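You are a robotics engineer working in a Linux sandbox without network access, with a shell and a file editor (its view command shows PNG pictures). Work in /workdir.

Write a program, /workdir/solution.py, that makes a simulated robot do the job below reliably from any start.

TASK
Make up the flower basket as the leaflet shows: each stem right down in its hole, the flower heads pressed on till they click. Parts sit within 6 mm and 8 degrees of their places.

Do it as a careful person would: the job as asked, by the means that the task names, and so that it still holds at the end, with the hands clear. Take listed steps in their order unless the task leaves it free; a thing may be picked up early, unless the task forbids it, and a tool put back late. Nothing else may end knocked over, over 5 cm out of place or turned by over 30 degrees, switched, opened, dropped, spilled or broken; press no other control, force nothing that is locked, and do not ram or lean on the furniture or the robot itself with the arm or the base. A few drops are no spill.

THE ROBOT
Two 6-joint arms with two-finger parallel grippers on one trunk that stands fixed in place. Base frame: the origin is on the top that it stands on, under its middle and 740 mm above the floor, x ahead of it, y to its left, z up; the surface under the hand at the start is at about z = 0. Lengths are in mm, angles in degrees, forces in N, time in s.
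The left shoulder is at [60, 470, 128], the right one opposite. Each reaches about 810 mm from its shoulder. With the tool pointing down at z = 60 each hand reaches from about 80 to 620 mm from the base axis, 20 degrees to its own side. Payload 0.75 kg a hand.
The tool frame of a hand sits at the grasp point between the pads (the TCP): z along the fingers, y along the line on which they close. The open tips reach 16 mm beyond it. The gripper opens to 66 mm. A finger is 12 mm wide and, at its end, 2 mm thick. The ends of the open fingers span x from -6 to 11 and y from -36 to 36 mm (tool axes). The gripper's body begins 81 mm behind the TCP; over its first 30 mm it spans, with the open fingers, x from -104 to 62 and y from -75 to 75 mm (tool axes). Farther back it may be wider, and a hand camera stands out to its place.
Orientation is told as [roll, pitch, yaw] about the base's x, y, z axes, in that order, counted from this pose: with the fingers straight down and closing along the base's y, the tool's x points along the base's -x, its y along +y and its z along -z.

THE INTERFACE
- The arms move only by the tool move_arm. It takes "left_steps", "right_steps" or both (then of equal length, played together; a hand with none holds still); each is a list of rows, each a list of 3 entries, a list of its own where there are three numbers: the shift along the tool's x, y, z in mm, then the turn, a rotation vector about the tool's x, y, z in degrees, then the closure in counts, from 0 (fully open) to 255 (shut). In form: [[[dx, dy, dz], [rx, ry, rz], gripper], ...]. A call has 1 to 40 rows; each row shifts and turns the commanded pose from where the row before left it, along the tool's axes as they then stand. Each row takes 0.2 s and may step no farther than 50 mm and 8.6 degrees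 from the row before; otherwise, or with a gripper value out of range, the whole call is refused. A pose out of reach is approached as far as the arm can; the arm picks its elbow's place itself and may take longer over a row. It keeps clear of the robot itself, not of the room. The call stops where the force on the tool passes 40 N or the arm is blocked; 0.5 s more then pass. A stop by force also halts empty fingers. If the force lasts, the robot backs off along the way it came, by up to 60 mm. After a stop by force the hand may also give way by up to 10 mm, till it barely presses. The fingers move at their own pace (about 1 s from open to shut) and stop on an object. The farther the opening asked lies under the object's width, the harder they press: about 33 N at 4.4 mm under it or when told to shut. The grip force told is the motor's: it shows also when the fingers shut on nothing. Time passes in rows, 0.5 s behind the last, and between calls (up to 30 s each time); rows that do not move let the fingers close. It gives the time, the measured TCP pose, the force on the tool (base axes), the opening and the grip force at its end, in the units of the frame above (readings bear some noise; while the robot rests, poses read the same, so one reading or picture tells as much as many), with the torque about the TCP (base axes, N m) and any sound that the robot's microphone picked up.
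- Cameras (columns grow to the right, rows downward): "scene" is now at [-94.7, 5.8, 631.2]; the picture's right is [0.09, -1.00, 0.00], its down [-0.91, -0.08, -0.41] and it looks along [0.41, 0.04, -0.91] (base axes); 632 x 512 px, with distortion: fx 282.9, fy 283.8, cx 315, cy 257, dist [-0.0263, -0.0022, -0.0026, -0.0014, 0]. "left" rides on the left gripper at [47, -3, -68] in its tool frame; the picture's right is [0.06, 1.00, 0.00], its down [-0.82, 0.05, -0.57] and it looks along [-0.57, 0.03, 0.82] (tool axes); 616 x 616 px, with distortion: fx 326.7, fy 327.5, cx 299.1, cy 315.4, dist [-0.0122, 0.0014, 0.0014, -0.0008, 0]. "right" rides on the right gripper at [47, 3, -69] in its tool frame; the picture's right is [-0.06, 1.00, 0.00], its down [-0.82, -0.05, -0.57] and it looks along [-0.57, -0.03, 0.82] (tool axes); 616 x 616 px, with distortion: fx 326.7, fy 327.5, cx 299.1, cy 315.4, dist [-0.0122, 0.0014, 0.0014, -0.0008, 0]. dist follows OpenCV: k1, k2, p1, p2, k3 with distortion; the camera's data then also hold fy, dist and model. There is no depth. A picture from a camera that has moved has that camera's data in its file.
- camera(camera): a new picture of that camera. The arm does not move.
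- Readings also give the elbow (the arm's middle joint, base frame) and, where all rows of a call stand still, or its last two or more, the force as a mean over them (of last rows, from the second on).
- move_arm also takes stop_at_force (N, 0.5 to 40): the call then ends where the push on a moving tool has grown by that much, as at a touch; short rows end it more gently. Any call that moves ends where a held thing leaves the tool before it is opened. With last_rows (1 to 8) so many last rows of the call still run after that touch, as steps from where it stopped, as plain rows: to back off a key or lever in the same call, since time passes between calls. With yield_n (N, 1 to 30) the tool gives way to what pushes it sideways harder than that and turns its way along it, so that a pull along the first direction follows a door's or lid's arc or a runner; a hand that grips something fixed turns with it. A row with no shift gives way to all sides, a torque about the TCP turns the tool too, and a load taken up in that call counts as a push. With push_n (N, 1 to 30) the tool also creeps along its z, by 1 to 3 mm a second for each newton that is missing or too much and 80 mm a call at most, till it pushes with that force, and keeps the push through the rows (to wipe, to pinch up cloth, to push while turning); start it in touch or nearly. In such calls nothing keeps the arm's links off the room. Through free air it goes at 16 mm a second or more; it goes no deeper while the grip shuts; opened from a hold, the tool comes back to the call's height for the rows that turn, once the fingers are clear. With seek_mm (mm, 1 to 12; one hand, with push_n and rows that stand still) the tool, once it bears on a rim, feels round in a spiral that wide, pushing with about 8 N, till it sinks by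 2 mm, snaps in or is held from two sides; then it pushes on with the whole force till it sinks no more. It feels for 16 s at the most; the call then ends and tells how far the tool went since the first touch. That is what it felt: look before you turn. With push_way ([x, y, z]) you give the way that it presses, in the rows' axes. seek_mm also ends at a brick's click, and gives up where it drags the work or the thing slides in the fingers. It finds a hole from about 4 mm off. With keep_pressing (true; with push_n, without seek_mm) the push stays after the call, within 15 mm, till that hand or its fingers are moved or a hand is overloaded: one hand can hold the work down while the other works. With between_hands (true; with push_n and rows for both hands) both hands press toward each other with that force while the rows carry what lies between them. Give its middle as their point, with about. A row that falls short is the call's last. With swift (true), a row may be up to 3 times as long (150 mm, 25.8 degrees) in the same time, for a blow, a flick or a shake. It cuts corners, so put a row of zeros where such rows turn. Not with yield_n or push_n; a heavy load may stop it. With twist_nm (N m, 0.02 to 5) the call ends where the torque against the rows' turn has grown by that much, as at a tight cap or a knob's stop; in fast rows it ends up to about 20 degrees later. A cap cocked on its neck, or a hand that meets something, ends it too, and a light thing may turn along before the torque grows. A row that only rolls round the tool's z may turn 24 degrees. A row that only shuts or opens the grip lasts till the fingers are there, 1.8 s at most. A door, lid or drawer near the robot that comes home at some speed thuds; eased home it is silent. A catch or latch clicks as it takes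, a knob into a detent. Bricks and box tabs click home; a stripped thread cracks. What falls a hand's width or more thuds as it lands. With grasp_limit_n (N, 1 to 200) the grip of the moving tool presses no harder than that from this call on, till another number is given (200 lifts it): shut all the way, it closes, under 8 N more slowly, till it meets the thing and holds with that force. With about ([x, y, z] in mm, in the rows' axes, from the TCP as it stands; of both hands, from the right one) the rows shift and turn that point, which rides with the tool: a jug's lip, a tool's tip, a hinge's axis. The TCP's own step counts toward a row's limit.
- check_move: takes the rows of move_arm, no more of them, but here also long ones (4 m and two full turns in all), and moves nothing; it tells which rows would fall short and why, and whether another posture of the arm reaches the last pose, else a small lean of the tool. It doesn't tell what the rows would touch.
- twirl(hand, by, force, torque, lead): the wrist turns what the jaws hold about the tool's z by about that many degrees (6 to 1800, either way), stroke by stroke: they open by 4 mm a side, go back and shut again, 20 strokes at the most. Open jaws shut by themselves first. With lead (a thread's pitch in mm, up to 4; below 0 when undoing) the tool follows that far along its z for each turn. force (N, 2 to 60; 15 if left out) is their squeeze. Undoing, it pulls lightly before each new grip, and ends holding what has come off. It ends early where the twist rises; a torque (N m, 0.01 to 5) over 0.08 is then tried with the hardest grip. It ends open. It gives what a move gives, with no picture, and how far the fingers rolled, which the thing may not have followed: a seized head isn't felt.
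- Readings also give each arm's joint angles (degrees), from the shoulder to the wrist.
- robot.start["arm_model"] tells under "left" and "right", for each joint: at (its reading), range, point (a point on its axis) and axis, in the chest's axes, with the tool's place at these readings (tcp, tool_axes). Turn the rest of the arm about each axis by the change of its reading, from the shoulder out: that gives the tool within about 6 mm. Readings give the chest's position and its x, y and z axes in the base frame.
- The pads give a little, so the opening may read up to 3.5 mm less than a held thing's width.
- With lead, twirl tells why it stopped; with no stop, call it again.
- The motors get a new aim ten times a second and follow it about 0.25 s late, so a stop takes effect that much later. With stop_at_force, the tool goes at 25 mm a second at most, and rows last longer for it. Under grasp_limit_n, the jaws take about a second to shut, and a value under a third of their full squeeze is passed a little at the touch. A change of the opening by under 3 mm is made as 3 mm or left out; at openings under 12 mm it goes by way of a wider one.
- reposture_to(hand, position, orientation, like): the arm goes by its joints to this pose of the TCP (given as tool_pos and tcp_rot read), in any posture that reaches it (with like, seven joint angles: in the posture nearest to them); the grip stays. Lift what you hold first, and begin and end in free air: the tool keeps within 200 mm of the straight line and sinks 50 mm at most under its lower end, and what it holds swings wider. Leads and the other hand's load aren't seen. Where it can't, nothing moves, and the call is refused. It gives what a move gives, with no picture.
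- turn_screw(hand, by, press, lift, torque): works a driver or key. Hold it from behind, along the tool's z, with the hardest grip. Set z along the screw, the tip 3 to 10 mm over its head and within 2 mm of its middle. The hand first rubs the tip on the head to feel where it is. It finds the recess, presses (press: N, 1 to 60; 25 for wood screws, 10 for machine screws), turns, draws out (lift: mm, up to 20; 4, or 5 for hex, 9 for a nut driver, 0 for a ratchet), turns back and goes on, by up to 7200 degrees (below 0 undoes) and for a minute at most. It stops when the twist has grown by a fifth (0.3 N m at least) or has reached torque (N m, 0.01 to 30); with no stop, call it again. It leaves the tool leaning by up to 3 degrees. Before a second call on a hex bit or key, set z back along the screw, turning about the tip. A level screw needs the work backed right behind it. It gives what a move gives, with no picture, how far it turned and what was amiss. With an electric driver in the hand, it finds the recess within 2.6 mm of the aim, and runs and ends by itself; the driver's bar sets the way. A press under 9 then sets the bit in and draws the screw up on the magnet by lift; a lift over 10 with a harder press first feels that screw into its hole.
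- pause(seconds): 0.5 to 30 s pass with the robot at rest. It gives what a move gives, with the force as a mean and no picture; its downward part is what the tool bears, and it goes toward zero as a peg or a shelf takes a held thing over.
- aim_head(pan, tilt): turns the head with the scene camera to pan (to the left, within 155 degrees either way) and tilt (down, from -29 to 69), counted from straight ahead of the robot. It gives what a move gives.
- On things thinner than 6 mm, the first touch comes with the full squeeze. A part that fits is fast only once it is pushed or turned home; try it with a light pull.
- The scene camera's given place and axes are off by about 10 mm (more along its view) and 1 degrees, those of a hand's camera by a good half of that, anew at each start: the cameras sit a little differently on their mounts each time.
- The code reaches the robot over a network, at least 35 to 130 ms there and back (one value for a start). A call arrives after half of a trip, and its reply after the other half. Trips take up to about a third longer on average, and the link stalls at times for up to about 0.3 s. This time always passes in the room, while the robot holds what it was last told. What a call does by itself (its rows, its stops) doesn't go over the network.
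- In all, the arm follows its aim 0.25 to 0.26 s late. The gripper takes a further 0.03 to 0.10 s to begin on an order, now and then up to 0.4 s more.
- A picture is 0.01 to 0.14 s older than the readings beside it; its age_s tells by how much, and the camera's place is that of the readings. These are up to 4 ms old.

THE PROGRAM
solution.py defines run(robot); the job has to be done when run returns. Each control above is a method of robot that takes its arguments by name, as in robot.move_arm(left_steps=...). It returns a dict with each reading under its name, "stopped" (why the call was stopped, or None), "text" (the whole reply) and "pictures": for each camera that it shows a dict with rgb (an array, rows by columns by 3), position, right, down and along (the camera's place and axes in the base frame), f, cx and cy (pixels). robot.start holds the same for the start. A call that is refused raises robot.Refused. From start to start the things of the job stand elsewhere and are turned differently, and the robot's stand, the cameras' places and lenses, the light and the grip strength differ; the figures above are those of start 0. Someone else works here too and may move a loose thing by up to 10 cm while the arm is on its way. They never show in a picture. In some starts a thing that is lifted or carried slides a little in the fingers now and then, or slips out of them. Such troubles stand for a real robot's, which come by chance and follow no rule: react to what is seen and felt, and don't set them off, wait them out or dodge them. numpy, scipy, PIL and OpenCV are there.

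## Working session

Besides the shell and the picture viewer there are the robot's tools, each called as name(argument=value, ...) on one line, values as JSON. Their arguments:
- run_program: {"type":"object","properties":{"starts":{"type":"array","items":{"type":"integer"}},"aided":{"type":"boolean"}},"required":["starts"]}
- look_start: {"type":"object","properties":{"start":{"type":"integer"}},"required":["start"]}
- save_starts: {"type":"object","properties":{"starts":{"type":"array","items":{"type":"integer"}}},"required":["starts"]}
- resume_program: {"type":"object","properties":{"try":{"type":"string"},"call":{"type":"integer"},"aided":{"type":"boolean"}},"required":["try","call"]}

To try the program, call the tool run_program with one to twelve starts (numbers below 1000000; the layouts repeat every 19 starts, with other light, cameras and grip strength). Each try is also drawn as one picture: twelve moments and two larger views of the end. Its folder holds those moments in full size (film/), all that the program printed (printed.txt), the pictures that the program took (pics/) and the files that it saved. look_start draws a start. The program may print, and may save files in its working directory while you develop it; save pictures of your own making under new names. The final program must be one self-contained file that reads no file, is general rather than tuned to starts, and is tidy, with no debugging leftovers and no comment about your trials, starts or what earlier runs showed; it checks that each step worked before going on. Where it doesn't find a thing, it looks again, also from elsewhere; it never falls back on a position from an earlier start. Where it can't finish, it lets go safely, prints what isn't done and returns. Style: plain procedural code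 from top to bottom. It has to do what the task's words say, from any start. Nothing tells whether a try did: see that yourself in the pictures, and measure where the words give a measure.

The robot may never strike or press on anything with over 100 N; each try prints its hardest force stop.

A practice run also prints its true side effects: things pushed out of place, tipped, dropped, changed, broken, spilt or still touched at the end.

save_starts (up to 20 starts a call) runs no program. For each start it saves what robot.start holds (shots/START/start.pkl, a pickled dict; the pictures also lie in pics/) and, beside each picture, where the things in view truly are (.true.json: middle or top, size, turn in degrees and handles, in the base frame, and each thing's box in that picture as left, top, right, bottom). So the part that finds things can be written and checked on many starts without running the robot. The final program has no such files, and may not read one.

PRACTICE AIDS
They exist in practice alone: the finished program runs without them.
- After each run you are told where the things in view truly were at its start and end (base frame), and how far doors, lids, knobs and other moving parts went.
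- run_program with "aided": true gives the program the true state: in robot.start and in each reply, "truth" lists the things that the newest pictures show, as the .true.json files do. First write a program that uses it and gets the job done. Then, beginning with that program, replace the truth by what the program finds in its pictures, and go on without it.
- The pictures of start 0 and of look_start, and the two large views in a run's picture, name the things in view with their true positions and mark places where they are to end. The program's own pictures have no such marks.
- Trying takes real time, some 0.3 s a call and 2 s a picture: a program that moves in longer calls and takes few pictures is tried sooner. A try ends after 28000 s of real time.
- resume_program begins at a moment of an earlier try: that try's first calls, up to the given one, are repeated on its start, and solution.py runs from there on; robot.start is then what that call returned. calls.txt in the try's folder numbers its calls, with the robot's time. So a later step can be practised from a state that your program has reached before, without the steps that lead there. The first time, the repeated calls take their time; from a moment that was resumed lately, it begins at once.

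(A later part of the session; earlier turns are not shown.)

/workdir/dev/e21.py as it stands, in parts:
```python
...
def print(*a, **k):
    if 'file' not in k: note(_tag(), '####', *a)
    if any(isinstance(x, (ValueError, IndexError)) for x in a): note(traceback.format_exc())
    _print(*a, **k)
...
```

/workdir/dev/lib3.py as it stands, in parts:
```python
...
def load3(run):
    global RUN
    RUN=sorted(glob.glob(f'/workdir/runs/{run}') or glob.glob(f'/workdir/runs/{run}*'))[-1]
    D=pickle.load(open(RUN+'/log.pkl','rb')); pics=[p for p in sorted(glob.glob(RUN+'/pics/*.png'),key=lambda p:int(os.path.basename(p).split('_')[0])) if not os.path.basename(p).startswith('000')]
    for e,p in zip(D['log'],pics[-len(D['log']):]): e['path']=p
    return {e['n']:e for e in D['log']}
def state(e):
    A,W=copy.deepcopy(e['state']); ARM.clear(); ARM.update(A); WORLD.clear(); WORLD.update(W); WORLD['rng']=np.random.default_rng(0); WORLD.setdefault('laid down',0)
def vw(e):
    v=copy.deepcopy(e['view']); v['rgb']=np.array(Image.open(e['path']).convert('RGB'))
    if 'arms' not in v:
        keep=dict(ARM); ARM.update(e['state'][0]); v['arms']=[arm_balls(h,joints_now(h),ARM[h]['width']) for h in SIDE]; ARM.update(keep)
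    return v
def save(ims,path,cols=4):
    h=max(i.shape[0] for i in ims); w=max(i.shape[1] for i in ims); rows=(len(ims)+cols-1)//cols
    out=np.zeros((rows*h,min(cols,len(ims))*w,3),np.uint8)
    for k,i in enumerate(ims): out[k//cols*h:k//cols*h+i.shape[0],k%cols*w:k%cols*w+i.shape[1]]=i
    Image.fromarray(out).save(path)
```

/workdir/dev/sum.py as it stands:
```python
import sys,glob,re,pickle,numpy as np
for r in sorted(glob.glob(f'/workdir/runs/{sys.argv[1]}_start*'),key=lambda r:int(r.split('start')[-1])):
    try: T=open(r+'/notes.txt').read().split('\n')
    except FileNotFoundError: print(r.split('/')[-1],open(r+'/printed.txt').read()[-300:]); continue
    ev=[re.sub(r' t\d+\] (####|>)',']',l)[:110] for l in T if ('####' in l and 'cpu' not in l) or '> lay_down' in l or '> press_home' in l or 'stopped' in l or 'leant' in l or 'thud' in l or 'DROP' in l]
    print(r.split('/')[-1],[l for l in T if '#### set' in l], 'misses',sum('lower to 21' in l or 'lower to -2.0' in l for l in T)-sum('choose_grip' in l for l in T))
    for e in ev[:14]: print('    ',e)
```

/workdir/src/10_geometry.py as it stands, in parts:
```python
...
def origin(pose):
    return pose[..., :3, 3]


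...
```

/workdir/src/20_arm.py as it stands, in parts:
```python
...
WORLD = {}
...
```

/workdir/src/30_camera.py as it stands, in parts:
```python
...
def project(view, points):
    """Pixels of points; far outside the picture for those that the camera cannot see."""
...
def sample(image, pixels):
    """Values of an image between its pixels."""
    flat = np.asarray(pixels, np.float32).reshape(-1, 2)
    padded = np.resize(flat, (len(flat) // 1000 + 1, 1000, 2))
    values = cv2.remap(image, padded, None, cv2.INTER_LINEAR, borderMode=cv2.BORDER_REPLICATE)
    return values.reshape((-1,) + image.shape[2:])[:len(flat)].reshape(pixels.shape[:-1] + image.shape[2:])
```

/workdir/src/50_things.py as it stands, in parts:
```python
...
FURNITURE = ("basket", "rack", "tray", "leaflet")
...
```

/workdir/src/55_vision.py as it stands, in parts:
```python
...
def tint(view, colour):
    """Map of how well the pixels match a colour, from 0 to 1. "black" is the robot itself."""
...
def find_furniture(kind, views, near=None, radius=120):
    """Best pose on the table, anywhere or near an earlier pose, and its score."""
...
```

run_program(starts=[77,80,82,84,86,90,93,94,97,100,106,107], aided=true)

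```text
start 77: the program ran to its end; ended at 864 s after 693 calls; force stops 0; side effects: none; picture: runs/029_start77/film.png
truly, at the start (base frame, mm): foam-filled basket middle [274.0, -11.0, 31.0], turned -86.0 degrees; short stem middle [226.0, -191.0, 44.0], turned -106.0 degrees; long stem middle [282.0, -207.0, 59.0], turned -106.0 degrees; leaf sprig middle [181.0, -350.0, 48.0], turned -106.0 degrees; short stem middle [211.0, -244.0, 44.0], turned -106.0 degrees; long stem middle [267.0, -260.0, 59.0], turned -106.0 degrees; leaf sprig middle [236.0, -366.0, 48.0], turned -106.0 degrees; short stem middle [196.0, -297.0, 44.0], turned -106.0 degrees; long stem middle [252.0, -313.0, 59.0], turned -106.0 degrees; leaf sprig middle [320.0, -361.0, 50.0], turned 75.0 degrees; lily middle [341.0, -193.0, 12.0], turned 67.0 degrees; cosmos head middle [225.0, 295.0, 17.0], turned -93.0 degrees; pompom head middle [299.0, 291.0, 24.0], turned -93.0 degrees; cosmos head middle [221.0, 225.0, 17.0], turned -93.0 degrees; pompom head middle [295.0, 221.0, 24.0], turned -93.0 degrees; cosmos head middle [217.0, 156.0, 17.0], turned -93.0 degrees
truly, at the end (base frame, mm): foam-filled basket middle [276.0, -11.0, 31.0], turned -85.0 degrees; short stem middle [300.0, 39.0, 62.0], turned -101.0 degrees; long stem middle [311.0, -7.0, 77.0], turned -103.0 degrees; leaf sprig middle [338.0, -5.0, 66.0], turned 44.0 degrees; short stem middle [221.0, -16.0, 62.0], turned -47.0 degrees; long stem middle [261.0, -42.0, 77.0], turned -91.0 degrees; leaf sprig middle [241.0, 39.0, 66.0], turned -57.0 degrees; short stem middle [308.0, -56.0, 62.0], turned 49.0 degrees; long stem middle [257.0, 17.0, 77.0], turned -92.0 degrees; leaf sprig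 middle [249.0, -67.0, 66.0], turned -91.0 degrees; lily middle [273.0, -11.0, 107.0], turned 153.0 degrees; cosmos head middle [300.0, 39.0, 107.0], turned 140.0 degrees; pompom head middle [259.0, 17.0, 144.0], turned 57.0 degrees; cosmos head middle [221.0, -16.0, 107.0], turned -61.0 degrees; pompom head middle [311.0, -5.0, 144.0], turned -109.0 degrees; cosmos head middle [307.0, -55.0, 107.0], turned -19.0 degrees
Trouble: the leaf sprig is not where it was
Trouble: the short stem is not where it was
Trouble: the arm stopped on its way: the held thing left the tool
Trouble: there is no room to take a lily
Trouble: the arm stopped on its way: the held thing left the tool
set 16 snaps 6 cpu 71 wall 1926

start 80: the program ran to its end; ended at 1144 s after 890 calls; force stops 0; side effects: none; picture: runs/029_start80/film.png
truly, at the start (base frame, mm): foam-filled basket middle [323.0, 31.0, 31.0], turned -89.0 degrees; short stem middle [267.0, -133.0, 44.0], turned -90.0 degrees; long stem middle [325.0, -132.0, 59.0], turned -90.0 degrees; leaf sprig middle [248.0, -291.0, 50.0], turned -62.0 degrees; short stem middle [267.0, -188.0, 44.0], turned -90.0 degrees; long stem middle [325.0, -187.0, 59.0], turned -90.0 degrees; leaf sprig middle [325.0, -297.0, 48.0], turned -90.0 degrees; short stem middle [267.0, -243.0, 44.0], turned -90.0 degrees; long stem middle [325.0, -242.0, 59.0], turned -90.0 degrees; leaf sprig middle [419.0, -327.0, 10.0], turned 158.0 degrees; lily middle [396.0, -28.0, 12.0], turned 142.0 degrees; cosmos head middle [280.0, 347.0, 17.0], turned -85.0 degrees; pompom head middle [354.0, 353.0, 24.0], turned -85.0 degrees; cosmos head middle [286.0, 277.0, 17.0], turned -85.0 degrees; pompom head middle [360.0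, 284.0, 24.0], turned -85.0 degrees; cosmos head middle [293.0, 207.0, 17.0], turned -85.0 degrees
truly, at the end (base frame, mm): foam-filled basket middle [323.0, 32.0, 31.0], turned -89.0 degrees; short stem middle [267.0, 30.0, 62.0], turned -75.0 degrees; long stem middle [304.0, 62.0, 77.0], turned -41.0 degrees; leaf sprig middle [386.0, 33.0, 66.0], turned 130.0 degrees; short stem middle [352.0, -17.0, 62.0], turned -93.0 degrees; long stem middle [307.0, 1.0, 77.0], turned -79.0 degrees; leaf sprig middle [292.0, 85.0, 66.0], turned -56.0 degrees; long stem middle [358.0, 34.0, 77.0], turned -114.0 degrees; leaf sprig middle [292.0, -22.0, 66.0], turned 49.0 degrees; lily middle [326.0, 33.0, 107.0], turned -55.0 degrees; cosmos head middle [267.0, 31.0, 107.0], turned -124.0 degrees; pompom head middle [301.0, 62.0, 144.0], turned 124.0 degrees; cosmos head middle [352.0, -17.0, 107.0], turned -23.0 degrees; pompom head middle [358.0, 36.0, 144.0], turned -102.0 degrees; cosmos head middle [349.0, 83.0, 107.0], turned 18.0 degrees; pompom head middle [307.0, 1.0, 144.0], turned -107.0 degrees
Trouble: the arm stopped on its way: the held thing left the tool
Trouble: a straight move is out of reach
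Trouble: the basket has been moved
Trouble: the basket has been moved
Trouble: the long stem is not where it was
Trouble: the arm stopped on its way: the held thing left the tool
Trouble: the lily is not where it was
Trouble: the lily is not where it was
set 16 snaps 6 cpu 97 wall 2461

start 82: the program ran to its end; ended at 1445 s after 1140 calls; force stops 1, the hardest at 40 N; side effects: none; picture: runs/029_start82/film.png
truly, at the start (base frame, mm): foam-filled basket middle [338.0, -6.0, 31.0], turned -92.0 degrees; short stem middle [277.0, -178.0, 44.0], turned -92.0 degrees; long stem middle [335.0, -180.0, 59.0], turned -92.0 degrees; leaf sprig middle [271.0, -343.0, 48.0], turned -92.0 degrees; short stem middle [275.0, -233.0, 44.0], turned -92.0 degrees; long stem middle [333.0, -235.0, 59.0], turned -92.0 degrees; leaf sprig middle [355.0, -517.0, 10.0], turned -109.0 degrees; short stem middle [273.0, -288.0, 44.0], turned -92.0 degrees; long stem middle [331.0, -290.0, 59.0], turned -92.0 degrees; leaf sprig middle [555.0, -231.0, 11.0], turned 128.0 degrees; lily middle [446.0, -194.0, 12.0], turned -162.0 degrees; cosmos head middle [289.0, 285.0, 17.0], turned -90.0 degrees; pompom head middle [363.0, 285.0, 24.0], turned -90.0 degrees; cosmos head middle [289.0, 215.0, 17.0], turned -90.0 degrees; pompom head middle [363.0, 215.0, 24.0], turned -90.0 degrees; cosmos head middle [289.0, 145.0, 17.0], turned -90.0 degrees
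truly, at the end (base frame, mm): foam-filled basket middle [365.0, -10.0, 31.0], turned -99.0 degrees; short stem middle [401.0, 34.0, 62.0], turned -110.0 degrees; long stem middle [354.0, 23.0, 77.0], turned -79.0 degrees; leaf sprig middle [344.0, 48.0, 66.0], turned -61.0 degrees; short stem middle [162.0, -136.0, 11.0], turned 91.0 degrees; long stem middle [345.0, -37.0, 77.0], turned 59.0 degrees; leaf sprig middle [427.0, -20.0, 66.0], turned -96.0 degrees; short stem middle [311.0, -1.0, 62.0], turned -78.0 degrees; long stem middle [401.0, -15.0, 77.0], turned -65.0 degrees; leaf sprig middle [327.0, -58.0, 66.0], turned -112.0 degrees; lily middle [446.0, -194.0, 12.0], turned -162.0 degrees; cosmos head middle [289.0, 285.0, 17.0], turned -90.0 degrees; pompom head middle [363.0, 285.0, 24.0], turned -90.0 degrees; cosmos head middle [136.0, -172.0, 20.0], turned 10.0 degrees; pompom head middle [363.0, 215.0, 24.0], turned -90.0 degrees; cosmos head middle [312.0, -2.0, 107.0], turned -139.0 degrees
Trouble: the arm stopped on its way: the held thing left the tool
Trouble: the arm stopped on its way: the held thing left the tool
Trouble: the basket has been moved
Trouble: a short stem is not to be found
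Trouble: something is in the way of the cosmos head
Trouble: the basket has been moved
Trouble: something is in the way of the cosmos head
Trouble: the arm stopped on its way: stopped (right hand): the arm was blocked (upper arm on something outside); the commanded pose is now the measured one
Trouble: the arm stopped: stopped in row 7 (right hand): the held thing left the tool; the commanded pose is now the measured one
Trouble: the arm stopped: stopped in row 2 (right hand): the force on the tool passed its limit at 40 N (the readings are from after the stop); the commanded pose is now the measured one
Not done: 1 x short stem not in the basket
Not done: 2 x cosmos head not in the basket
Not done: 3 x pompom head not in the basket
Not done: 1 x lily not in the basket
set 9 snaps 2 cpu 138 wall 3217

start 84: the program ran to its end; ended at 941 s after 734 calls; force stops 0; side effects: none; picture: runs/029_start84/film.png
truly, at the start (base frame, mm): foam-filled basket middle [334.0, 5.0, 31.0], turned -161.0 degrees; short stem middle [273.0, -136.0, 44.0], turned -91.0 degrees; long stem middle [331.0, -136.0, 59.0], turned -91.0 degrees; leaf sprig middle [271.0, -301.0, 48.0], turned -91.0 degrees; short stem middle [272.0, -191.0, 44.0], turned -91.0 degrees; long stem middle [330.0, -191.0, 59.0], turned -91.0 degrees; leaf sprig middle [329.0, -301.0, 48.0], turned -91.0 degrees; short stem middle [271.0, -246.0, 44.0], turned -91.0 degrees; long stem middle [329.0, -246.0, 59.0], turned -91.0 degrees; leaf sprig middle [387.0, -247.0, 48.0], turned -91.0 degrees; lily middle [387.0, -192.0, 89.0], turned -91.0 degrees; cosmos head middle [264.0, 318.0, 17.0], turned -82.0 degrees; pompom head middle [337.0, 329.0, 24.0], turned -82.0 degrees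; cosmos head middle [274.0, 249.0, 17.0], turned -82.0 degrees; pompom head middle [347.0, 260.0, 24.0], turned -82.0 degrees; cosmos head middle [284.0, 180.0, 17.0], turned -82.0 degrees
truly, at the end (base frame, mm): foam-filled basket middle [335.0, 6.0, 31.0], turned -160.0 degrees; short stem middle [315.0, 59.0, 62.0], turned -93.0 degrees; long stem middle [345.0, -28.0, 77.0], turned -20.0 degrees; leaf sprig middle [376.0, 52.0, 66.0], turned -118.0 degrees; short stem middle [389.0, -4.0, 62.0], turned -99.0 degrees; long stem middle [300.0, 12.0, 77.0], turned -120.0 degrees; leaf sprig middle [355.0, -54.0, 66.0], turned -168.0 degrees; short stem middle [298.0, -36.0, 62.0], turned -103.0 degrees; long stem middle [357.0, 32.0, 77.0], turned -71.0 degrees; leaf sprig middle [273.0, 17.0, 66.0], turned -111.0 degrees; lily middle [337.0, 5.0, 107.0], turned -83.0 degrees; cosmos head middle [388.0, -4.0, 107.0], turned 48.0 degrees; pompom head middle [357.0, 32.0, 144.0], turned -105.0 degrees; cosmos head middle [314.0, 59.0, 107.0], turned -108.0 degrees; pompom head middle [300.0, 12.0, 144.0], turned -112.0 degrees; cosmos head middle [297.0, -35.0, 107.0], turned -88.0 degrees
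Trouble: the arm stopped on its way: the held thing left the tool
Trouble: the long stem was not gripped as planned
Trouble: the arm stopped on its way: the held thing left the tool
Trouble: the basket has been moved
set 16 snaps 6 cpu 62 wall 2041

start 86: the program ran to its end; ended at 827 s after 696 calls; force stops 0; side effects: none; picture: runs/029_start86/film.png
truly, at the start (base frame, mm): foam-filled basket middle [266.0, 10.0, 31.0], turned -106.0 degrees; short stem middle [203.0, -137.0, 44.0], turned -91.0 degrees; long stem middle [261.0, -138.0, 59.0], turned -91.0 degrees; leaf sprig middle [199.0, -302.0, 48.0], turned -91.0 degrees; short stem middle [202.0, -192.0, 44.0], turned -91.0 degrees; long stem middle [260.0, -193.0, 59.0], turned -91.0 degrees; leaf sprig middle [257.0, -303.0, 48.0], turned -91.0 degrees; short stem middle [201.0, -247.0, 44.0], turned -91.0 degrees; long stem middle [259.0, -248.0, 59.0], turned -91.0 degrees; leaf sprig middle [345.0, -336.0, 10.0], turned -48.0 degrees; lily middle [317.0, -195.0, 89.0], turned -91.0 degrees; cosmos head middle [213.0, 328.0, 17.0], turned -79.0 degrees; pompom head middle [286.0, 341.0, 24.0], turned -79.0 degrees; cosmos head middle [226.0, 259.0, 17.0], turned -79.0 degrees; pompom head middle [299.0, 273.0, 24.0], turned -79.0 degrees; cosmos head middle [239.0, 190.0, 17.0], turned -79.0 degrees
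truly, at the end (base frame, mm): foam-filled basket middle [266.0, 10.0, 31.0], turned -107.0 degrees; short stem middle [307.0, 48.0, 62.0], turned -89.0 degrees; long stem middle [258.0, 45.0, 77.0], turned -36.0 degrees; leaf sprig middle [325.0, -7.0, 66.0], turned -149.0 degrees; short stem middle [212.0, 26.0, 62.0], turned -14.0 degrees; long stem middle [299.0, 1.0, 77.0], turned -104.0 degrees; leaf sprig middle [253.0, 70.0, 66.0], turned -118.0 degrees; short stem middle [279.0, -44.0, 62.0], turned 3.0 degrees; long stem middle [240.0, -13.0, 77.0], turned -91.0 degrees; leaf sprig middle [222.0, -33.0, 66.0], turned 167.0 degrees; lily middle [269.0, 10.0, 107.0], turned 176.0 degrees; cosmos head middle [307.0, 48.0, 107.0], turned 108.0 degrees; pompom head middle [299.0, 4.0, 144.0], turned -106.0 degrees; cosmos head middle [279.0, -44.0, 107.0], turned -113.0 degrees; pompom head middle [239.0, -11.0, 144.0], turned -113.0 degrees; cosmos head middle [210.0, 27.0, 107.0], turned -71.0 degrees
Trouble: the basket has been moved
Trouble: the basket has been moved
Trouble: the arm stopped on its way: the held thing left the tool
Trouble: the arm stopped on its way: the held thing left the tool
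set 16 snaps 6 cpu 65 wall 1920

start 90: the program ran to its end; ended at 969 s after 774 calls; force stops 0; side effects: none; picture: runs/029_start90/film.png
truly, at the start (base frame, mm): foam-filled basket middle [302.0, 32.0, 31.0], turned -84.0 degrees; short stem middle [267.0, -133.0, 44.0], turned -90.0 degrees; long stem middle [325.0, -132.0, 59.0], turned -90.0 degrees; leaf sprig middle [250.0, -297.0, 44.0], turned 77.0 degrees; short stem middle [267.0, -188.0, 44.0], turned -90.0 degrees; long stem middle [325.0, -187.0, 59.0], turned -90.0 degrees; leaf sprig middle [352.0, -318.0, 50.0], turned -40.0 degrees; short stem middle [267.0, -243.0, 44.0], turned -90.0 degrees; long stem middle [325.0, -242.0, 59.0], turned -90.0 degrees; leaf sprig middle [438.0, -74.0, 10.0], turned -31.0 degrees; lily middle [425.0, -155.0, 12.0], turned -168.0 degrees; cosmos head middle [264.0, 360.0, 17.0], turned -87.0 degrees; pompom head middle [338.0, 364.0, 24.0], turned -87.0 degrees; cosmos head middle [269.0, 290.0, 17.0], turned -87.0 degrees; pompom head middle [342.0, 294.0, 24.0], turned -87.0 degrees; cosmos head middle [273.0, 220.0, 17.0], turned -87.0 degrees
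truly, at the end (base frame, mm): foam-filled basket middle [304.0, 35.0, 31.0], turned -84.0 degrees; short stem middle [327.0, 86.0, 62.0], turned -79.0 degrees; long stem middle [284.0, 64.0, 77.0], turned -52.0 degrees; leaf sprig middle [366.0, 41.0, 66.0], turned 168.0 degrees; short stem middle [336.0, -10.0, 62.0], turned -89.0 degrees; long stem middle [337.0, 39.0, 77.0], turned -74.0 degrees; leaf sprig middle [267.0, 85.0, 66.0], turned 3.0 degrees; short stem middle [248.0, 29.0, 62.0], turned -113.0 degrees; long stem middle [290.0, 4.0, 77.0], turned -63.0 degrees; leaf sprig middle [279.0, -22.0, 66.0], turned 86.0 degrees; lily middle [302.0, 34.0, 107.0], turned 129.0 degrees; cosmos head middle [326.0, 86.0, 107.0], turned 155.0 degrees; pompom head middle [285.0, 67.0, 144.0], turned -132.0 degrees; cosmos head middle [335.0, -9.0, 107.0], turned -13.0 degrees; pompom head middle [335.0, 41.0, 144.0], turned -141.0 degrees; cosmos head middle [248.0, 29.0, 107.0], turned -60.0 degrees
Trouble: the basket has been moved
Trouble: the arm stopped on its way: the held thing left the tool
Trouble: the arm stopped on its way: the held thing left the tool
set 16 snaps 6 cpu 77 wall 2082

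start 93: the program ran to its end; ended at 1087 s after 809 calls; force stops 1, the hardest at 44 N; side effects: none; picture: runs/029_start93/film.png
truly, at the start (base frame, mm): foam-filled basket middle [272.0, 20.0, 31.0], turned -107.0 degrees; short stem middle [267.0, -133.0, 44.0], turned -90.0 degrees; long stem middle [325.0, -132.0, 59.0], turned -90.0 degrees; leaf sprig middle [195.0, -301.0, 10.0], turned 35.0 degrees; short stem middle [267.0, -188.0, 44.0], turned -90.0 degrees; long stem middle [325.0, -187.0, 59.0], turned -90.0 degrees; leaf sprig middle [325.0, -298.0, 48.0], turned -90.0 degrees; short stem middle [267.0, -243.0, 44.0], turned -90.0 degrees; long stem middle [325.0, -242.0, 59.0], turned -90.0 degrees; leaf sprig middle [472.0, -236.0, 44.0], turned 131.0 degrees; lily middle [382.0, -188.0, 89.0], turned -90.0 degrees; cosmos head middle [253.0, 326.0, 17.0], turned -83.0 degrees; pompom head middle [326.0, 334.0, 24.0], turned -83.0 degrees; cosmos head middle [261.0, 256.0, 17.0], turned -83.0 degrees; pompom head middle [335.0, 265.0, 24.0], turned -83.0 degrees; cosmos head middle [269.0, 187.0, 17.0], turned -83.0 degrees
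truly, at the end (base frame, mm): foam-filled basket middle [273.0, 20.0, 31.0], turned -107.0 degrees; short stem middle [220.0, 37.0, 62.0], turned -71.0 degrees; long stem middle [308.0, 10.0, 77.0], turned 18.0 degrees; leaf sprig middle [332.0, 3.0, 66.0], turned 140.0 degrees; short stem middle [314.0, 58.0, 62.0], turned -80.0 degrees; long stem middle [247.0, -5.0, 77.0], turned -44.0 degrees; leaf sprig middle [258.0, 81.0, 66.0], turned -43.0 degrees; short stem middle [286.0, -33.0, 62.0], turned -101.0 degrees; long stem middle [266.0, 56.0, 77.0], turned -64.0 degrees; leaf sprig middle [228.0, -22.0, 66.0], turned 118.0 degrees; lily middle [390.0, -184.0, 89.0], turned -90.0 degrees; cosmos head middle [220.0, 39.0, 107.0], turned -73.0 degrees; pompom head middle [311.0, 9.0, 144.0], turned -109.0 degrees; cosmos head middle [315.0, 56.0, 107.0], turned 133.0 degrees; pompom head middle [247.0, -7.0, 144.0], turned 78.0 degrees; cosmos head middle [286.0, -32.0, 107.0], turned -42.0 degrees
Trouble: the arm stopped: stopped in row 6 (right hand): the force on the tool passed its limit at 44 N (the readings are from after the stop); the commanded pose is now the measured one
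Trouble: the arm stopped on its way: the held thing left the tool
Trouble: the pompom head is not where it was
Trouble: the pompom head is not seen in the fingers
Trouble: the pompom head is not seen in the fingers
Trouble: the pompom head is not seen in the fingers
Trouble: the pompom head did not stay in its place
Trouble: there is no room to take a pompom head
Trouble: there is no room to take a pompom head
Trouble: there is no room to take a pompom head
Trouble: there is no room to take a pompom head
Trouble: there is no room to take a pompom head
Trouble: there is no room to take a pompom head
Trouble: there is no room to take a pompom head
Not done: 1 x pompom head not in the basket
Not done: 1 x lily not in the basket
set 14 snaps 5 cpu 104 wall 2321

start 94: the program ran to its end; ended at 1066 s after 838 calls; force stops 0; side effects: none; picture: runs/029_start94/film.png
truly, at the start (base frame, mm): foam-filled basket middle [283.0, 15.0, 31.0], turned -100.0 degrees; short stem middle [196.0, -127.0, 44.0], turned -92.0 degrees; long stem middle [254.0, -129.0, 59.0], turned -92.0 degrees; leaf sprig middle [380.0, -21.0, 44.0], turned -81.0 degrees; short stem middle [195.0, -182.0, 44.0], turned -92.0 degrees; long stem middle [252.0, -184.0, 59.0], turned -92.0 degrees; leaf sprig middle [283.0, -317.0, 44.0], turned -8.0 degrees; short stem middle [193.0, -237.0, 44.0], turned -92.0 degrees; long stem middle [251.0, -239.0, 59.0], turned -92.0 degrees; leaf sprig middle [350.0, -265.0, 10.0], turned -176.0 degrees; lily middle [309.0, -185.0, 89.0], turned -91.0 degrees; cosmos head middle [231.0, 327.0, 17.0], turned -87.0 degrees; pompom head middle [305.0, 331.0, 24.0], turned -87.0 degrees; cosmos head middle [235.0, 257.0, 17.0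], turned -87.0 degrees; pompom head middle [309.0, 261.0, 24.0], turned -87.0 degrees; cosmos head middle [239.0, 187.0, 17.0], turned -87.0 degrees
truly, at the end (base frame, mm): foam-filled basket middle [284.0, 17.0, 31.0], turned -100.0 degrees; short stem middle [319.0, 61.0, 62.0], turned -86.0 degrees; long stem middle [271.0, 49.0, 77.0], turned -26.0 degrees; leaf sprig middle [245.0, -30.0, 66.0], turned 106.0 degrees; short stem middle [229.0, 26.0, 62.0], turned -18.0 degrees; long stem middle [261.0, -9.0, 77.0], turned -26.0 degrees; leaf sprig middle [345.0, 7.0, 66.0], turned -52.0 degrees; short stem middle [304.0, -36.0, 62.0], turned 17.0 degrees; long stem middle [319.0, 11.0, 77.0], turned -121.0 degrees; leaf sprig middle [263.0, 75.0, 66.0], turned 162.0 degrees; lily middle [284.0, 16.0, 107.0], turned -119.0 degrees; cosmos head middle [319.0, 62.0, 107.0], turned -67.0 degrees; pompom head middle [270.0, 46.0, 144.0], turned -105.0 degrees; cosmos head middle [304.0, -36.0, 107.0], turned 40.0 degrees; pompom head middle [319.0, 12.0, 144.0], turned -105.0 degrees; cosmos head middle [229.0, 26.0, 107.0], turned -62.0 degrees
Trouble: the basket has been moved
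Trouble: the arm stopped on its way: the held thing left the tool
Trouble: the arm stopped on its way: the held thing left the tool
Trouble: the basket has been moved
set 16 snaps 6 cpu 90 wall 2321

start 97: the program ran to its end; ended at 13 s after 18 calls; force stops 0; side effects: none; picture: runs/029_start97/film.png
truly, at the start (base frame, mm): foam-filled basket middle [314.0, 40.0, 31.0], turned -90.0 degrees; short stem middle [262.0, -125.0, 44.0], turned -85.0 degrees; long stem middle [319.0, -119.0, 59.0], turned -85.0 degrees; leaf sprig middle [277.0, -289.0, 48.0], turned -85.0 degrees; short stem middle [267.0, -180.0, 44.0], turned -85.0 degrees; long stem middle [325.0, -174.0, 59.0], turned -85.0 degrees; leaf sprig middle [335.0, -284.0, 48.0], turned -85.0 degrees; short stem middle [272.0, -234.0, 44.0], turned -85.0 degrees; long stem middle [330.0, -229.0, 59.0], turned -85.0 degrees; leaf sprig middle [387.0, -223.0, 48.0], turned -85.0 degrees; lily middle [381.0, -169.0, 89.0], turned -85.0 degrees; cosmos head middle [267.0, 332.0, 17.0], turned -86.0 degrees; pompom head middle [341.0, 337.0, 24.0], turned -86.0 degrees; cosmos head middle [272.0, 262.0, 17.0], turned -86.0 degrees; pompom head middle [346.0, 267.0, 24.0], turned -86.0 degrees; cosmos head middle [278.0, 192.0, 17.0], turned -86.0 degrees
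truly, at the end (base frame, mm): foam-filled basket middle [314.0, 40.0, 31.0], turned -90.0 degrees; short stem middle [262.0, -125.0, 44.0], turned -85.0 degrees; long stem middle [319.0, -119.0, 59.0], turned -85.0 degrees; leaf sprig middle [277.0, -289.0, 48.0], turned -85.0 degrees; short stem middle [267.0, -180.0, 44.0], turned -85.0 degrees; long stem middle [325.0, -174.0, 59.0], turned -85.0 degrees; leaf sprig middle [335.0, -284.0, 48.0], turned -85.0 degrees; short stem middle [272.0, -234.0, 44.0], turned -85.0 degrees; long stem middle [330.0, -229.0, 59.0], turned -85.0 degrees; leaf sprig middle [387.0, -223.0, 48.0], turned -85.0 degrees; lily middle [381.0, -169.0, 89.0], turned -85.0 degrees; cosmos head middle [267.0, 332.0, 17.0], turned -86.0 degrees; pompom head middle [341.0, 337.0, 24.0], turned -86.0 degrees; cosmos head middle [272.0, 262.0, 17.0], turned -86.0 degrees; pompom head middle [346.0, 267.0, 24.0], turned -86.0 degrees; cosmos head middle [278.0, 192.0, 17.0], turned -86.0 degrees
Trouble: the basket is not to be seen
Trouble: the basket is not to be seen
Trouble: the basket is not to be seen
Trouble: the basket is not to be seen
Trouble: the basket is not to be seen
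Trouble: the basket is not to be seen
Trouble: the basket is not to be seen
Trouble: the basket is not to be seen
Not done: 3 x leaf sprig not in the basket
Not done: 3 x short stem not in the basket
Not done: 3 x long stem not in the basket
Not done: 3 x cosmos head not in the basket
Not done: 3 x pompom head not in the basket
Not done: 1 x lily not in the basket
set 0 snaps 0 cpu 0 wall 21

start 100: the program ran to its end; ended at 1008 s after 759 calls; force stops 0; side effects: none; picture: runs/029_start100/film.png
truly, at the start (base frame, mm): foam-filled basket middle [327.0, 31.0, 31.0], turned 77.0 degrees; short stem middle [261.0, -140.0, 44.0], turned -84.0 degrees; long stem middle [318.0, -134.0, 59.0], turned -84.0 degrees; leaf sprig middle [278.0, -304.0, 48.0], turned -84.0 degrees; short stem middle [266.0, -195.0, 44.0], turned -84.0 degrees; long stem middle [324.0, -189.0, 59.0], turned -84.0 degrees; leaf sprig middle [514.0, -124.0, 10.0], turned -143.0 degrees; short stem middle [272.0, -249.0, 44.0], turned -84.0 degrees; long stem middle [330.0, -243.0, 59.0], turned -84.0 degrees; leaf sprig middle [336.0, -298.0, 48.0], turned -8.0 degrees; lily middle [381.0, -183.0, 89.0], turned -84.0 degrees; cosmos head middle [279.0, 345.0, 17.0], turned -84.0 degrees; pompom head middle [353.0, 352.0, 24.0], turned -84.0 degrees; cosmos head middle [286.0, 275.0, 17.0], turned -84.0 degrees; pompom head middle [360.0, 282.0, 24.0], turned -84.0 degrees; cosmos head middle [293.0, 206.0, 17.0], turned -84.0 degrees
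truly, at the end (base frame, mm): foam-filled basket middle [327.0, 32.0, 31.0], turned 77.0 degrees; short stem middle [381.0, 19.0, 62.0], turned -86.0 degrees; long stem middle [337.0, -3.0, 77.0], turned -36.0 degrees; leaf sprig middle [370.0, 77.0, 66.0], turned -89.0 degrees; short stem middle [289.0, -8.0, 62.0], turned -84.0 degrees; long stem middle [293.0, 41.0, 77.0], turned -121.0 degrees; leaf sprig middle [346.0, -28.0, 66.0], turned 140.0 degrees; short stem middle [311.0, 86.0, 62.0], turned -68.0 degrees; long stem middle [352.0, 59.0, 77.0], turned -83.0 degrees; leaf sprig middle [266.0, 45.0, 66.0], turned -44.0 degrees; lily middle [330.0, 31.0, 107.0], turned 41.0 degrees; cosmos head middle [310.0, 87.0, 107.0], turned -96.0 degrees; pompom head middle [293.0, 42.0, 144.0], turned -110.0 degrees; cosmos head middle [380.0, 18.0, 107.0], turned -65.0 degrees; pompom head middle [336.0, -5.0, 144.0], turned -118.0 degrees; cosmos head middle [288.0, -7.0, 107.0], turned -75.0 degrees
Trouble: the arm stopped on its way: the held thing left the tool
Trouble: the short stem is not where it was
Trouble: the long stem is not where it was
Trouble: the arm stopped on its way: the held thing left the tool
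set 16 snaps 6 cpu 69 wall 2222

start 106: the program ran to its end; ended at 861 s after 683 calls; force stops 0; side effects: none; picture: runs/029_start106/film.png
truly, at the start (base frame, mm): foam-filled basket middle [302.0, -75.0, 31.0], turned 100.0 degrees; short stem middle [253.0, -235.0, 44.0], turned -81.0 degrees; long stem middle [311.0, -225.0, 59.0], turned -81.0 degrees; leaf sprig middle [431.0, -404.0, 10.0], turned 154.0 degrees; short stem middle [262.0, -289.0, 44.0], turned -81.0 degrees; long stem middle [319.0, -280.0, 59.0], turned -81.0 degrees; leaf sprig middle [337.0, -388.0, 48.0], turned -81.0 degrees; short stem middle [271.0, -343.0, 44.0], turned -81.0 degrees; long stem middle [328.0, -334.0, 59.0], turned -81.0 degrees; leaf sprig middle [385.0, -325.0, 48.0], turned -81.0 degrees; lily middle [376.0, -271.0, 89.0], turned -81.0 degrees; cosmos head middle [277.0, 226.0, 17.0], turned -86.0 degrees; pompom head middle [350.0, 231.0, 24.0], turned -86.0 degrees; cosmos head middle [281.0, 156.0, 17.0], turned -86.0 degrees; pompom head middle [355.0, 161.0, 24.0], turned -86.0 degrees; cosmos head middle [285.0, 86.0, 17.0], turned -86.0 degrees
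truly, at the end (base frame, mm): foam-filled basket middle [303.0, -75.0, 31.0], turned 99.0 degrees; short stem middle [268.0, -32.0, 62.0], turned -76.0 degrees; long stem middle [267.0, -81.0, 77.0], turned -82.0 degrees; leaf sprig middle [242.0, -85.0, 66.0], turned -164.0 degrees; short stem middle [283.0, -127.0, 62.0], turned -59.0 degrees; long stem middle [325.0, -102.0, 77.0], turned -19.0 degrees; leaf sprig middle [324.0, -17.0, 66.0], turned -44.0 degrees; short stem middle [357.0, -66.0, 62.0], turned -67.0 degrees; long stem middle [315.0, -42.0, 77.0], turned -50.0 degrees; leaf sprig middle [341.0, -123.0, 66.0], turned 106.0 degrees; lily middle [303.0, -76.0, 107.0], turned -47.0 degrees; cosmos head middle [283.0, -125.0, 107.0], turned -92.0 degrees; pompom head middle [265.0, -80.0, 144.0], turned -116.0 degrees; cosmos head middle [267.0, -32.0, 107.0], turned -32.0 degrees; pompom head middle [325.0, -102.0, 144.0], turned -104.0 degrees; cosmos head middle [356.0, -65.0, 107.0], turned -98.0 degrees
Trouble: the arm stopped on its way: the held thing left the tool
Trouble: the long stem was not gripped as planned
Trouble: the arm stopped on its way: the held thing left the tool
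Trouble: the cosmos head is not where it was
Trouble: the pompom head is not where it was
set 16 snaps 6 cpu 67 wall 1839

start 107: the program ran to its end; ended at 935 s after 743 calls; force stops 0; side effects: none; picture: runs/029_start107/film.png
truly, at the start (base frame, mm): foam-filled basket middle [279.0, -35.0, 31.0], turned -87.0 degrees; short stem middle [221.0, -184.0, 44.0], turned -96.0 degrees; long stem middle [279.0, -190.0, 59.0], turned -96.0 degrees; leaf sprig middle [202.0, -348.0, 48.0], turned -96.0 degrees; short stem middle [215.0, -238.0, 44.0], turned -96.0 degrees; long stem middle [272.0, -245.0, 59.0], turned -96.0 degrees; leaf sprig middle [260.0, -354.0, 48.0], turned -96.0 degrees; short stem middle [209.0, -293.0, 44.0], turned -96.0 degrees; long stem middle [266.0, -300.0, 59.0], turned -96.0 degrees; leaf sprig middle [481.0, -236.0, 10.0], turned -102.0 degrees; lily middle [329.0, -252.0, 89.0], turned -96.0 degrees; cosmos head middle [228.0, 292.0, 17.0], turned -90.0 degrees; pompom head middle [302.0, 293.0, 24.0], turned -90.0 degrees; cosmos head middle [229.0, 222.0, 17.0], turned -90.0 degrees; pompom head middle [303.0, 223.0, 24.0], turned -90.0 degrees; cosmos head middle [229.0, 152.0, 17.0], turned -90.0 degrees
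truly, at the end (base frame, mm): foam-filled basket middle [279.0, -34.0, 31.0], turned -87.0 degrees; short stem middle [305.0, 16.0, 62.0], turned -89.0 degrees; long stem middle [261.0, -65.0, 77.0], turned -45.0 degrees; leaf sprig middle [251.0, -89.0, 66.0], turned -102.0 degrees; short stem middle [309.0, -80.0, 62.0], turned -103.0 degrees; long stem middle [314.0, -31.0, 77.0], turned -62.0 degrees; leaf sprig middle [246.0, 20.0, 66.0], turned -50.0 degrees; short stem middle [224.0, -36.0, 62.0], turned -113.0 degrees; long stem middle [259.0, -3.0, 77.0], turned -65.0 degrees; leaf sprig middle [342.0, -31.0, 66.0], turned 123.0 degrees; lily middle [279.0, -34.0, 107.0], turned 168.0 degrees; cosmos head middle [309.0, -78.0, 107.0], turned -92.0 degrees; pompom head middle [258.0, -2.0, 144.0], turned -112.0 degrees; cosmos head middle [225.0, -35.0, 107.0], turned -65.0 degrees; pompom head middle [313.0, -28.0, 144.0], turned -111.0 degrees; cosmos head middle [305.0, 16.0, 107.0], turned -134.0 degrees
Trouble: the arm stopped on its way: the held thing left the tool
Trouble: the leaf sprig was not gripped as planned
Trouble: the short stem is not where it was
Trouble: the cosmos head is not where it was
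Trouble: the arm stopped on its way: the held thing left the tool
set 16 snaps 6 cpu 73 wall 2114
```

```bash
cd /workdir
python dev/sum.py 029 | grep -A16 "start82\|start93"; ls runs/029_start97/pics | head -5; cat > /tmp/t5.py <<'E'
exec(open('/workdir/dev/lib3.py').read())
L=load3('029_start97'); n=sorted(L)[0]; state(L[n]); v=vw(L[n]); print(WORLD['white'])
for k in FURNITURE: p,w=find_furniture(k,[v]); print(k,origin(p),w)
q=project(v,np.array([[314,40,58.],[334,20,58],[290,60,58]])); print(sample(tint(v,'hue').real.astype(np.float32),q),sample(tint(v,'hue').imag.astype(np.float32),q),sample(v['rgb'],q))
ims=[v['rgb']]+[np.array(Image.open(p).convert('RGB')) for p in sorted(glob.glob(RUN+'/pics/000*.png'))]
save(ims,'/tmp/a.png',2)
E
python /tmp/t5.py
```

```text
029_start82 ['[1137 t1445] #### set 9 snaps 2 cpu 138 wall 3217'] misses -5
     [112 t133] DROP leaf sprig share 0.8 [ 471.14 -347.14  119.14]
     !! 113 heard: thud
     [114] Trouble: the arm stopped on its way: the held thing left the tool
     [323 t383] DROP long stem share 0.0 [ 330.82 -232.89  165.6 ]
     [325] Trouble: the arm stopped on its way: the held thing left the tool
     [442 t529] DROP-like: moved basket [-26.55  -4.02  -0.  ]
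     [446] Trouble: the basket has been moved
     [588 t730] DROP-like: no press
     [593] press_home 
     [604 t750] DROP-like: moved tray [-44.8    3.54  -0.  ]
     [604] Trouble: a short stem is not to be found
     [642] Trouble: something is in the way of the cosmos head
     [775] Trouble: the basket has been moved
     [896] Trouble: something is in the way of the cosmos head
029_start84 ['[734 t941] #### set 16 snaps 6 cpu 62 wall 2041'] misses -4
     [58 t71] DROP leaf sprig share 0.6 [ 411.68 -275.54  235.83]
--
029_start93 ['[806 t1087] #### set 14 snaps 5 cpu 104 wall 2321'] misses -5
     [88 t113] DROP-like: moved rack [-26.73   6.11  -0.  ]
     !! 94 stopped in row 6 (right hand): the force on the tool passed its limit at 44 N (the readings are from aft
     [94] Trouble: the arm stopped: stopped in row 6 (right hand): the force on the tool passed its limit at 44 N (
     [136 t178] DROP-like: moved rack [55.19  8.61 -0.  ]
     [144] lay_down 
     [448 t599] DROP-like: no press
     [453] press_home 
     [509 t681] DROP pompom head share 0.4 [351.23 153.17 131.7 ]
     [511] Trouble: the arm stopped on its way: the held thing left the tool
     [561] Trouble: the pompom head is not where it was
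     [590] Trouble: the pompom head is not seen in the fingers
     [599] Trouble: the pompom head is not seen in the fingers
     [609] Trouble: the pompom head is not seen in the fingers
     [614] lay_down 
029_start94 ['[837 t1066] #### set 16 snaps 6 cpu 90 wall 2321'] misses -3
     [78] Trouble: the basket has been moved
000_left.json
000_left.png
000_right.json
000_right.png
000_scene.json
{'scene': array([105., 109.,  89.]), 'right': array([133., 139., 136.]), 'left': array([110., 120., 119.])}
basket [553.64   5.3    0.  ] 0.097916156
rack [349.13 275.06   0.  ] 0.10499334
tray [592.1  201.74   0.  ] 0.36772305
leaflet [ 316.7  -285.91    0.  ] 0.20146084
[0.6  0.48 0.48] [0.09 0.05 0.06] [[ 44  94  67]
 [ 88 151 118]
 [ 84 145 112]]
```

View /tmp/a.png

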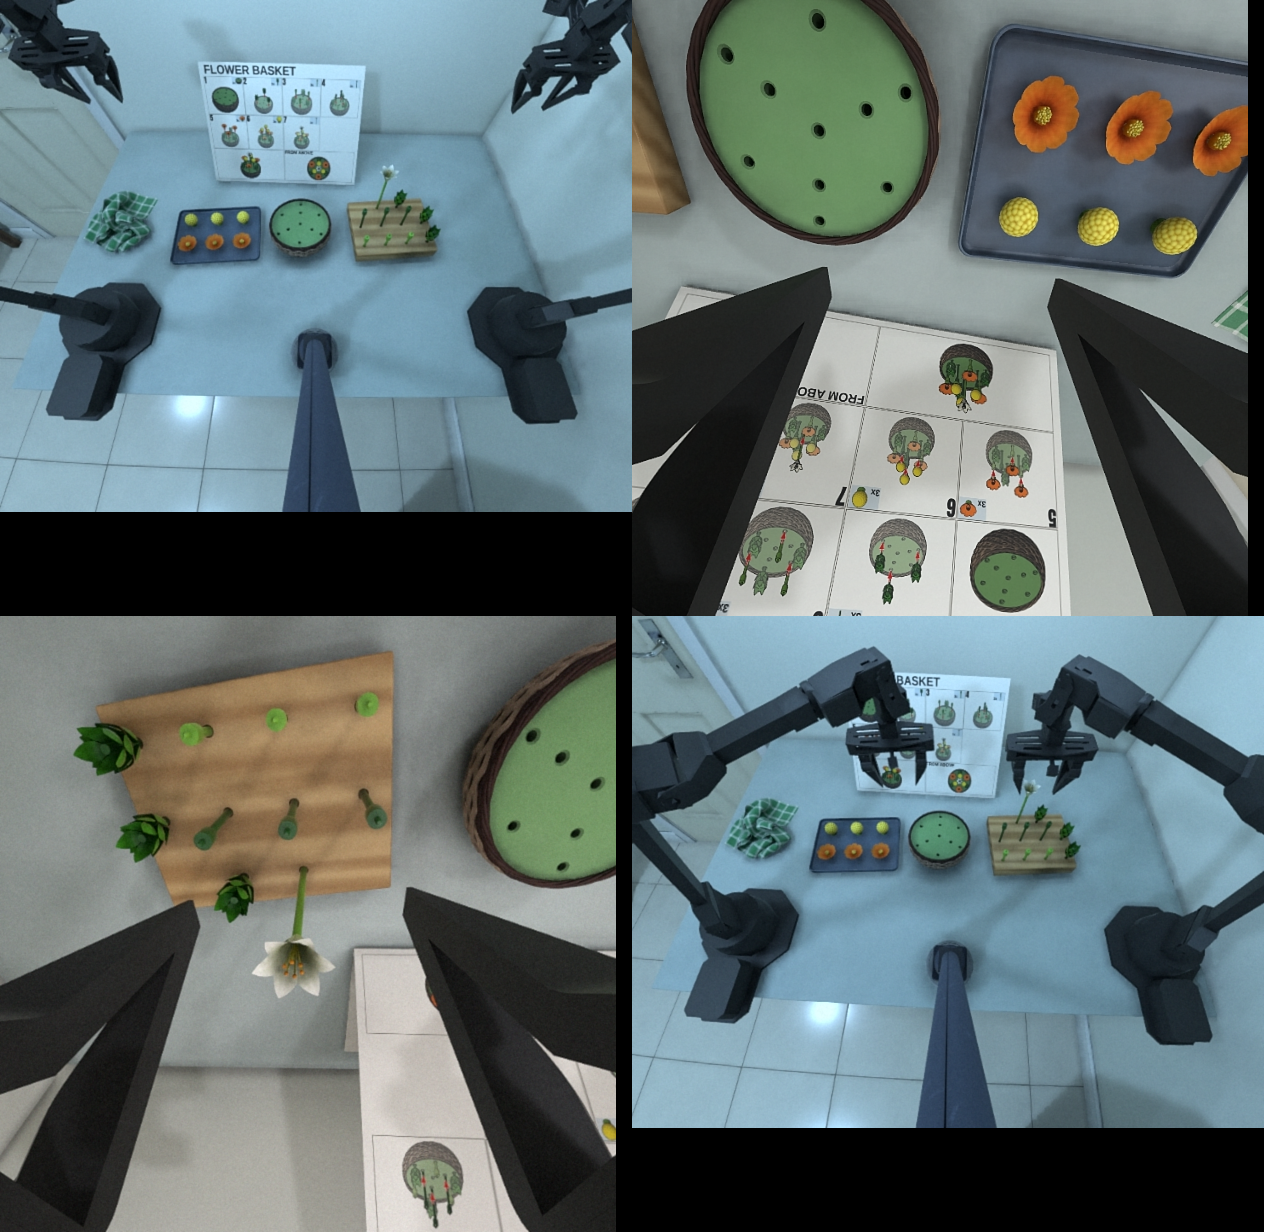

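save_starts(starts=[1000,1001,1002,1003,1004,1005,1006,1007,1008,1009,1010,1011,1012,1013,1014,1015,1016,1017,1018,1019])

```text
shots/1000: start.pkl, pics/000_scene.true.json, pics/000_right.true.json, pics/000_left.true.json
shots/1001: start.pkl, pics/000_scene.true.json, pics/000_right.true.json, pics/000_left.true.json
shots/1002: start.pkl, pics/000_scene.true.json, pics/000_right.true.json, pics/000_left.true.json
shots/1003: start.pkl, pics/000_scene.true.json, pics/000_right.true.json, pics/000_left.true.json
shots/1004: start.pkl, pics/000_scene.true.json, pics/000_right.true.json, pics/000_left.true.json
shots/1005: start.pkl, pics/000_scene.true.json, pics/000_right.true.json, pics/000_left.true.json
shots/1006: start.pkl, pics/000_scene.true.json, pics/000_right.true.json, pics/000_left.true.json
shots/1007: start.pkl, pics/000_scene.true.json, pics/000_right.true.json, pics/000_left.true.json
shots/1008: start.pkl, pics/000_scene.true.json, pics/000_right.true.json, pics/000_left.true.json
shots/1009: start.pkl, pics/000_scene.true.json, pics/000_right.true.json, pics/000_left.true.json
shots/1010: start.pkl, pics/000_scene.true.json, pics/000_right.true.json, pics/000_left.true.json
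shots/1011: start.pkl, pics/000_scene.true.json, pics/000_right.true.json, pics/000_left.true.json
shots/1012: start.pkl, pics/000_scene.true.json, pics/000_right.true.json, pics/000_left.true.json
shots/1013: start.pkl, pics/000_scene.true.json, pics/000_right.true.json, pics/000_left.true.json
shots/1014: start.pkl, pics/000_scene.true.json, pics/000_right.true.json, pics/000_left.true.json
shots/1015: start.pkl, pics/000_scene.true.json, pics/000_right.true.json, pics/000_left.true.json
shots/1016: start.pkl, pics/000_scene.true.json, pics/000_right.true.json, pics/000_left.true.json
shots/1017: start.pkl, pics/000_scene.true.json, pics/000_right.true.json, pics/000_left.true.json
shots/1018: start.pkl, pics/000_scene.true.json, pics/000_right.true.json, pics/000_left.true.json
shots/1019: start.pkl, pics/000_scene.true.json, pics/000_right.true.json, pics/000_left.true.json
```

save_starts(starts=[1020,1021,1022,1023,1024,1025,1026,1027,1028,1029,1030,1031,1032,1033,1034,1035,1036,1037,1038,1039])

```text
shots/1020: start.pkl, pics/000_scene.true.json, pics/000_right.true.json, pics/000_left.true.json
shots/1021: start.pkl, pics/000_scene.true.json, pics/000_right.true.json, pics/000_left.true.json
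shots/1022: start.pkl, pics/000_scene.true.json, pics/000_right.true.json, pics/000_left.true.json
shots/1023: start.pkl, pics/000_scene.true.json, pics/000_right.true.json, pics/000_left.true.json
shots/1024: start.pkl, pics/000_scene.true.json, pics/000_right.true.json, pics/000_left.true.json
shots/1025: start.pkl, pics/000_scene.true.json, pics/000_right.true.json, pics/000_left.true.json
shots/1026: start.pkl, pics/000_scene.true.json, pics/000_right.true.json, pics/000_left.true.json
shots/1027: start.pkl, pics/000_scene.true.json, pics/000_right.true.json, pics/000_left.true.json
shots/1028: start.pkl, pics/000_scene.true.json, pics/000_right.true.json, pics/000_left.true.json
shots/1029: start.pkl, pics/000_scene.true.json, pics/000_right.true.json, pics/000_left.true.json
shots/1030: start.pkl, pics/000_scene.true.json, pics/000_right.true.json, pics/000_left.true.json
shots/1031: start.pkl, pics/000_scene.true.json, pics/000_right.true.json, pics/000_left.true.json
shots/1032: start.pkl, pics/000_scene.true.json, pics/000_right.true.json, pics/000_left.true.json
shots/1033: start.pkl, pics/000_scene.true.json, pics/000_right.true.json, pics/000_left.true.json
shots/1034: start.pkl, pics/000_scene.true.json, pics/000_right.true.json, pics/000_left.true.json
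shots/1035: start.pkl, pics/000_scene.true.json, pics/000_right.true.json, pics/000_left.true.json
shots/1036: start.pkl, pics/000_scene.true.json, pics/000_right.true.json, pics/000_left.true.json
shots/1037: start.pkl, pics/000_scene.true.json, pics/000_right.true.json, pics/000_left.true.json
shots/1038: start.pkl, pics/000_scene.true.json, pics/000_right.true.json, pics/000_left.true.json
shots/1039: start.pkl, pics/000_scene.true.json, pics/000_right.true.json, pics/000_left.true.json
```

save_starts(starts=[1040,1041,1042,1043,1044,1045,1046,1047,1048,1049,1050,1051,1052,1053,1054,1055,1056,1057,1058,1059])

```text
shots/1040: start.pkl, pics/000_scene.true.json, pics/000_right.true.json, pics/000_left.true.json
shots/1041: start.pkl, pics/000_scene.true.json, pics/000_right.true.json, pics/000_left.true.json
shots/1042: start.pkl, pics/000_scene.true.json, pics/000_right.true.json, pics/000_left.true.json
shots/1043: start.pkl, pics/000_scene.true.json, pics/000_right.true.json, pics/000_left.true.json
shots/1044: start.pkl, pics/000_scene.true.json, pics/000_right.true.json, pics/000_left.true.json
shots/1045: start.pkl, pics/000_scene.true.json, pics/000_right.true.json, pics/000_left.true.json
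shots/1046: start.pkl, pics/000_scene.true.json, pics/000_right.true.json, pics/000_left.true.json
shots/1047: start.pkl, pics/000_scene.true.json, pics/000_right.true.json, pics/000_left.true.json
shots/1048: start.pkl, pics/000_scene.true.json, pics/000_right.true.json, pics/000_left.true.json
shots/1049: start.pkl, pics/000_scene.true.json, pics/000_right.true.json, pics/000_left.true.json
shots/1050: start.pkl, pics/000_scene.true.json, pics/000_right.true.json, pics/000_left.true.json
shots/1051: start.pkl, pics/000_scene.true.json, pics/000_right.true.json, pics/000_left.true.json
shots/1052: start.pkl, pics/000_scene.true.json, pics/000_right.true.json, pics/000_left.true.json
shots/1053: start.pkl, pics/000_scene.true.json, pics/000_right.true.json, pics/000_left.true.json
shots/1054: start.pkl, pics/000_scene.true.json, pics/000_right.true.json, pics/000_left.true.json
shots/1055: start.pkl, pics/000_scene.true.json, pics/000_right.true.json, pics/000_left.true.json
shots/1056: start.pkl, pics/000_scene.true.json, pics/000_right.true.json, pics/000_left.true.json
shots/1057: start.pkl, pics/000_scene.true.json, pics/000_right.true.json, pics/000_left.true.json
shots/1058: start.pkl, pics/000_scene.true.json, pics/000_right.true.json, pics/000_left.true.json
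shots/1059: start.pkl, pics/000_scene.true.json, pics/000_right.true.json, pics/000_left.true.json
```

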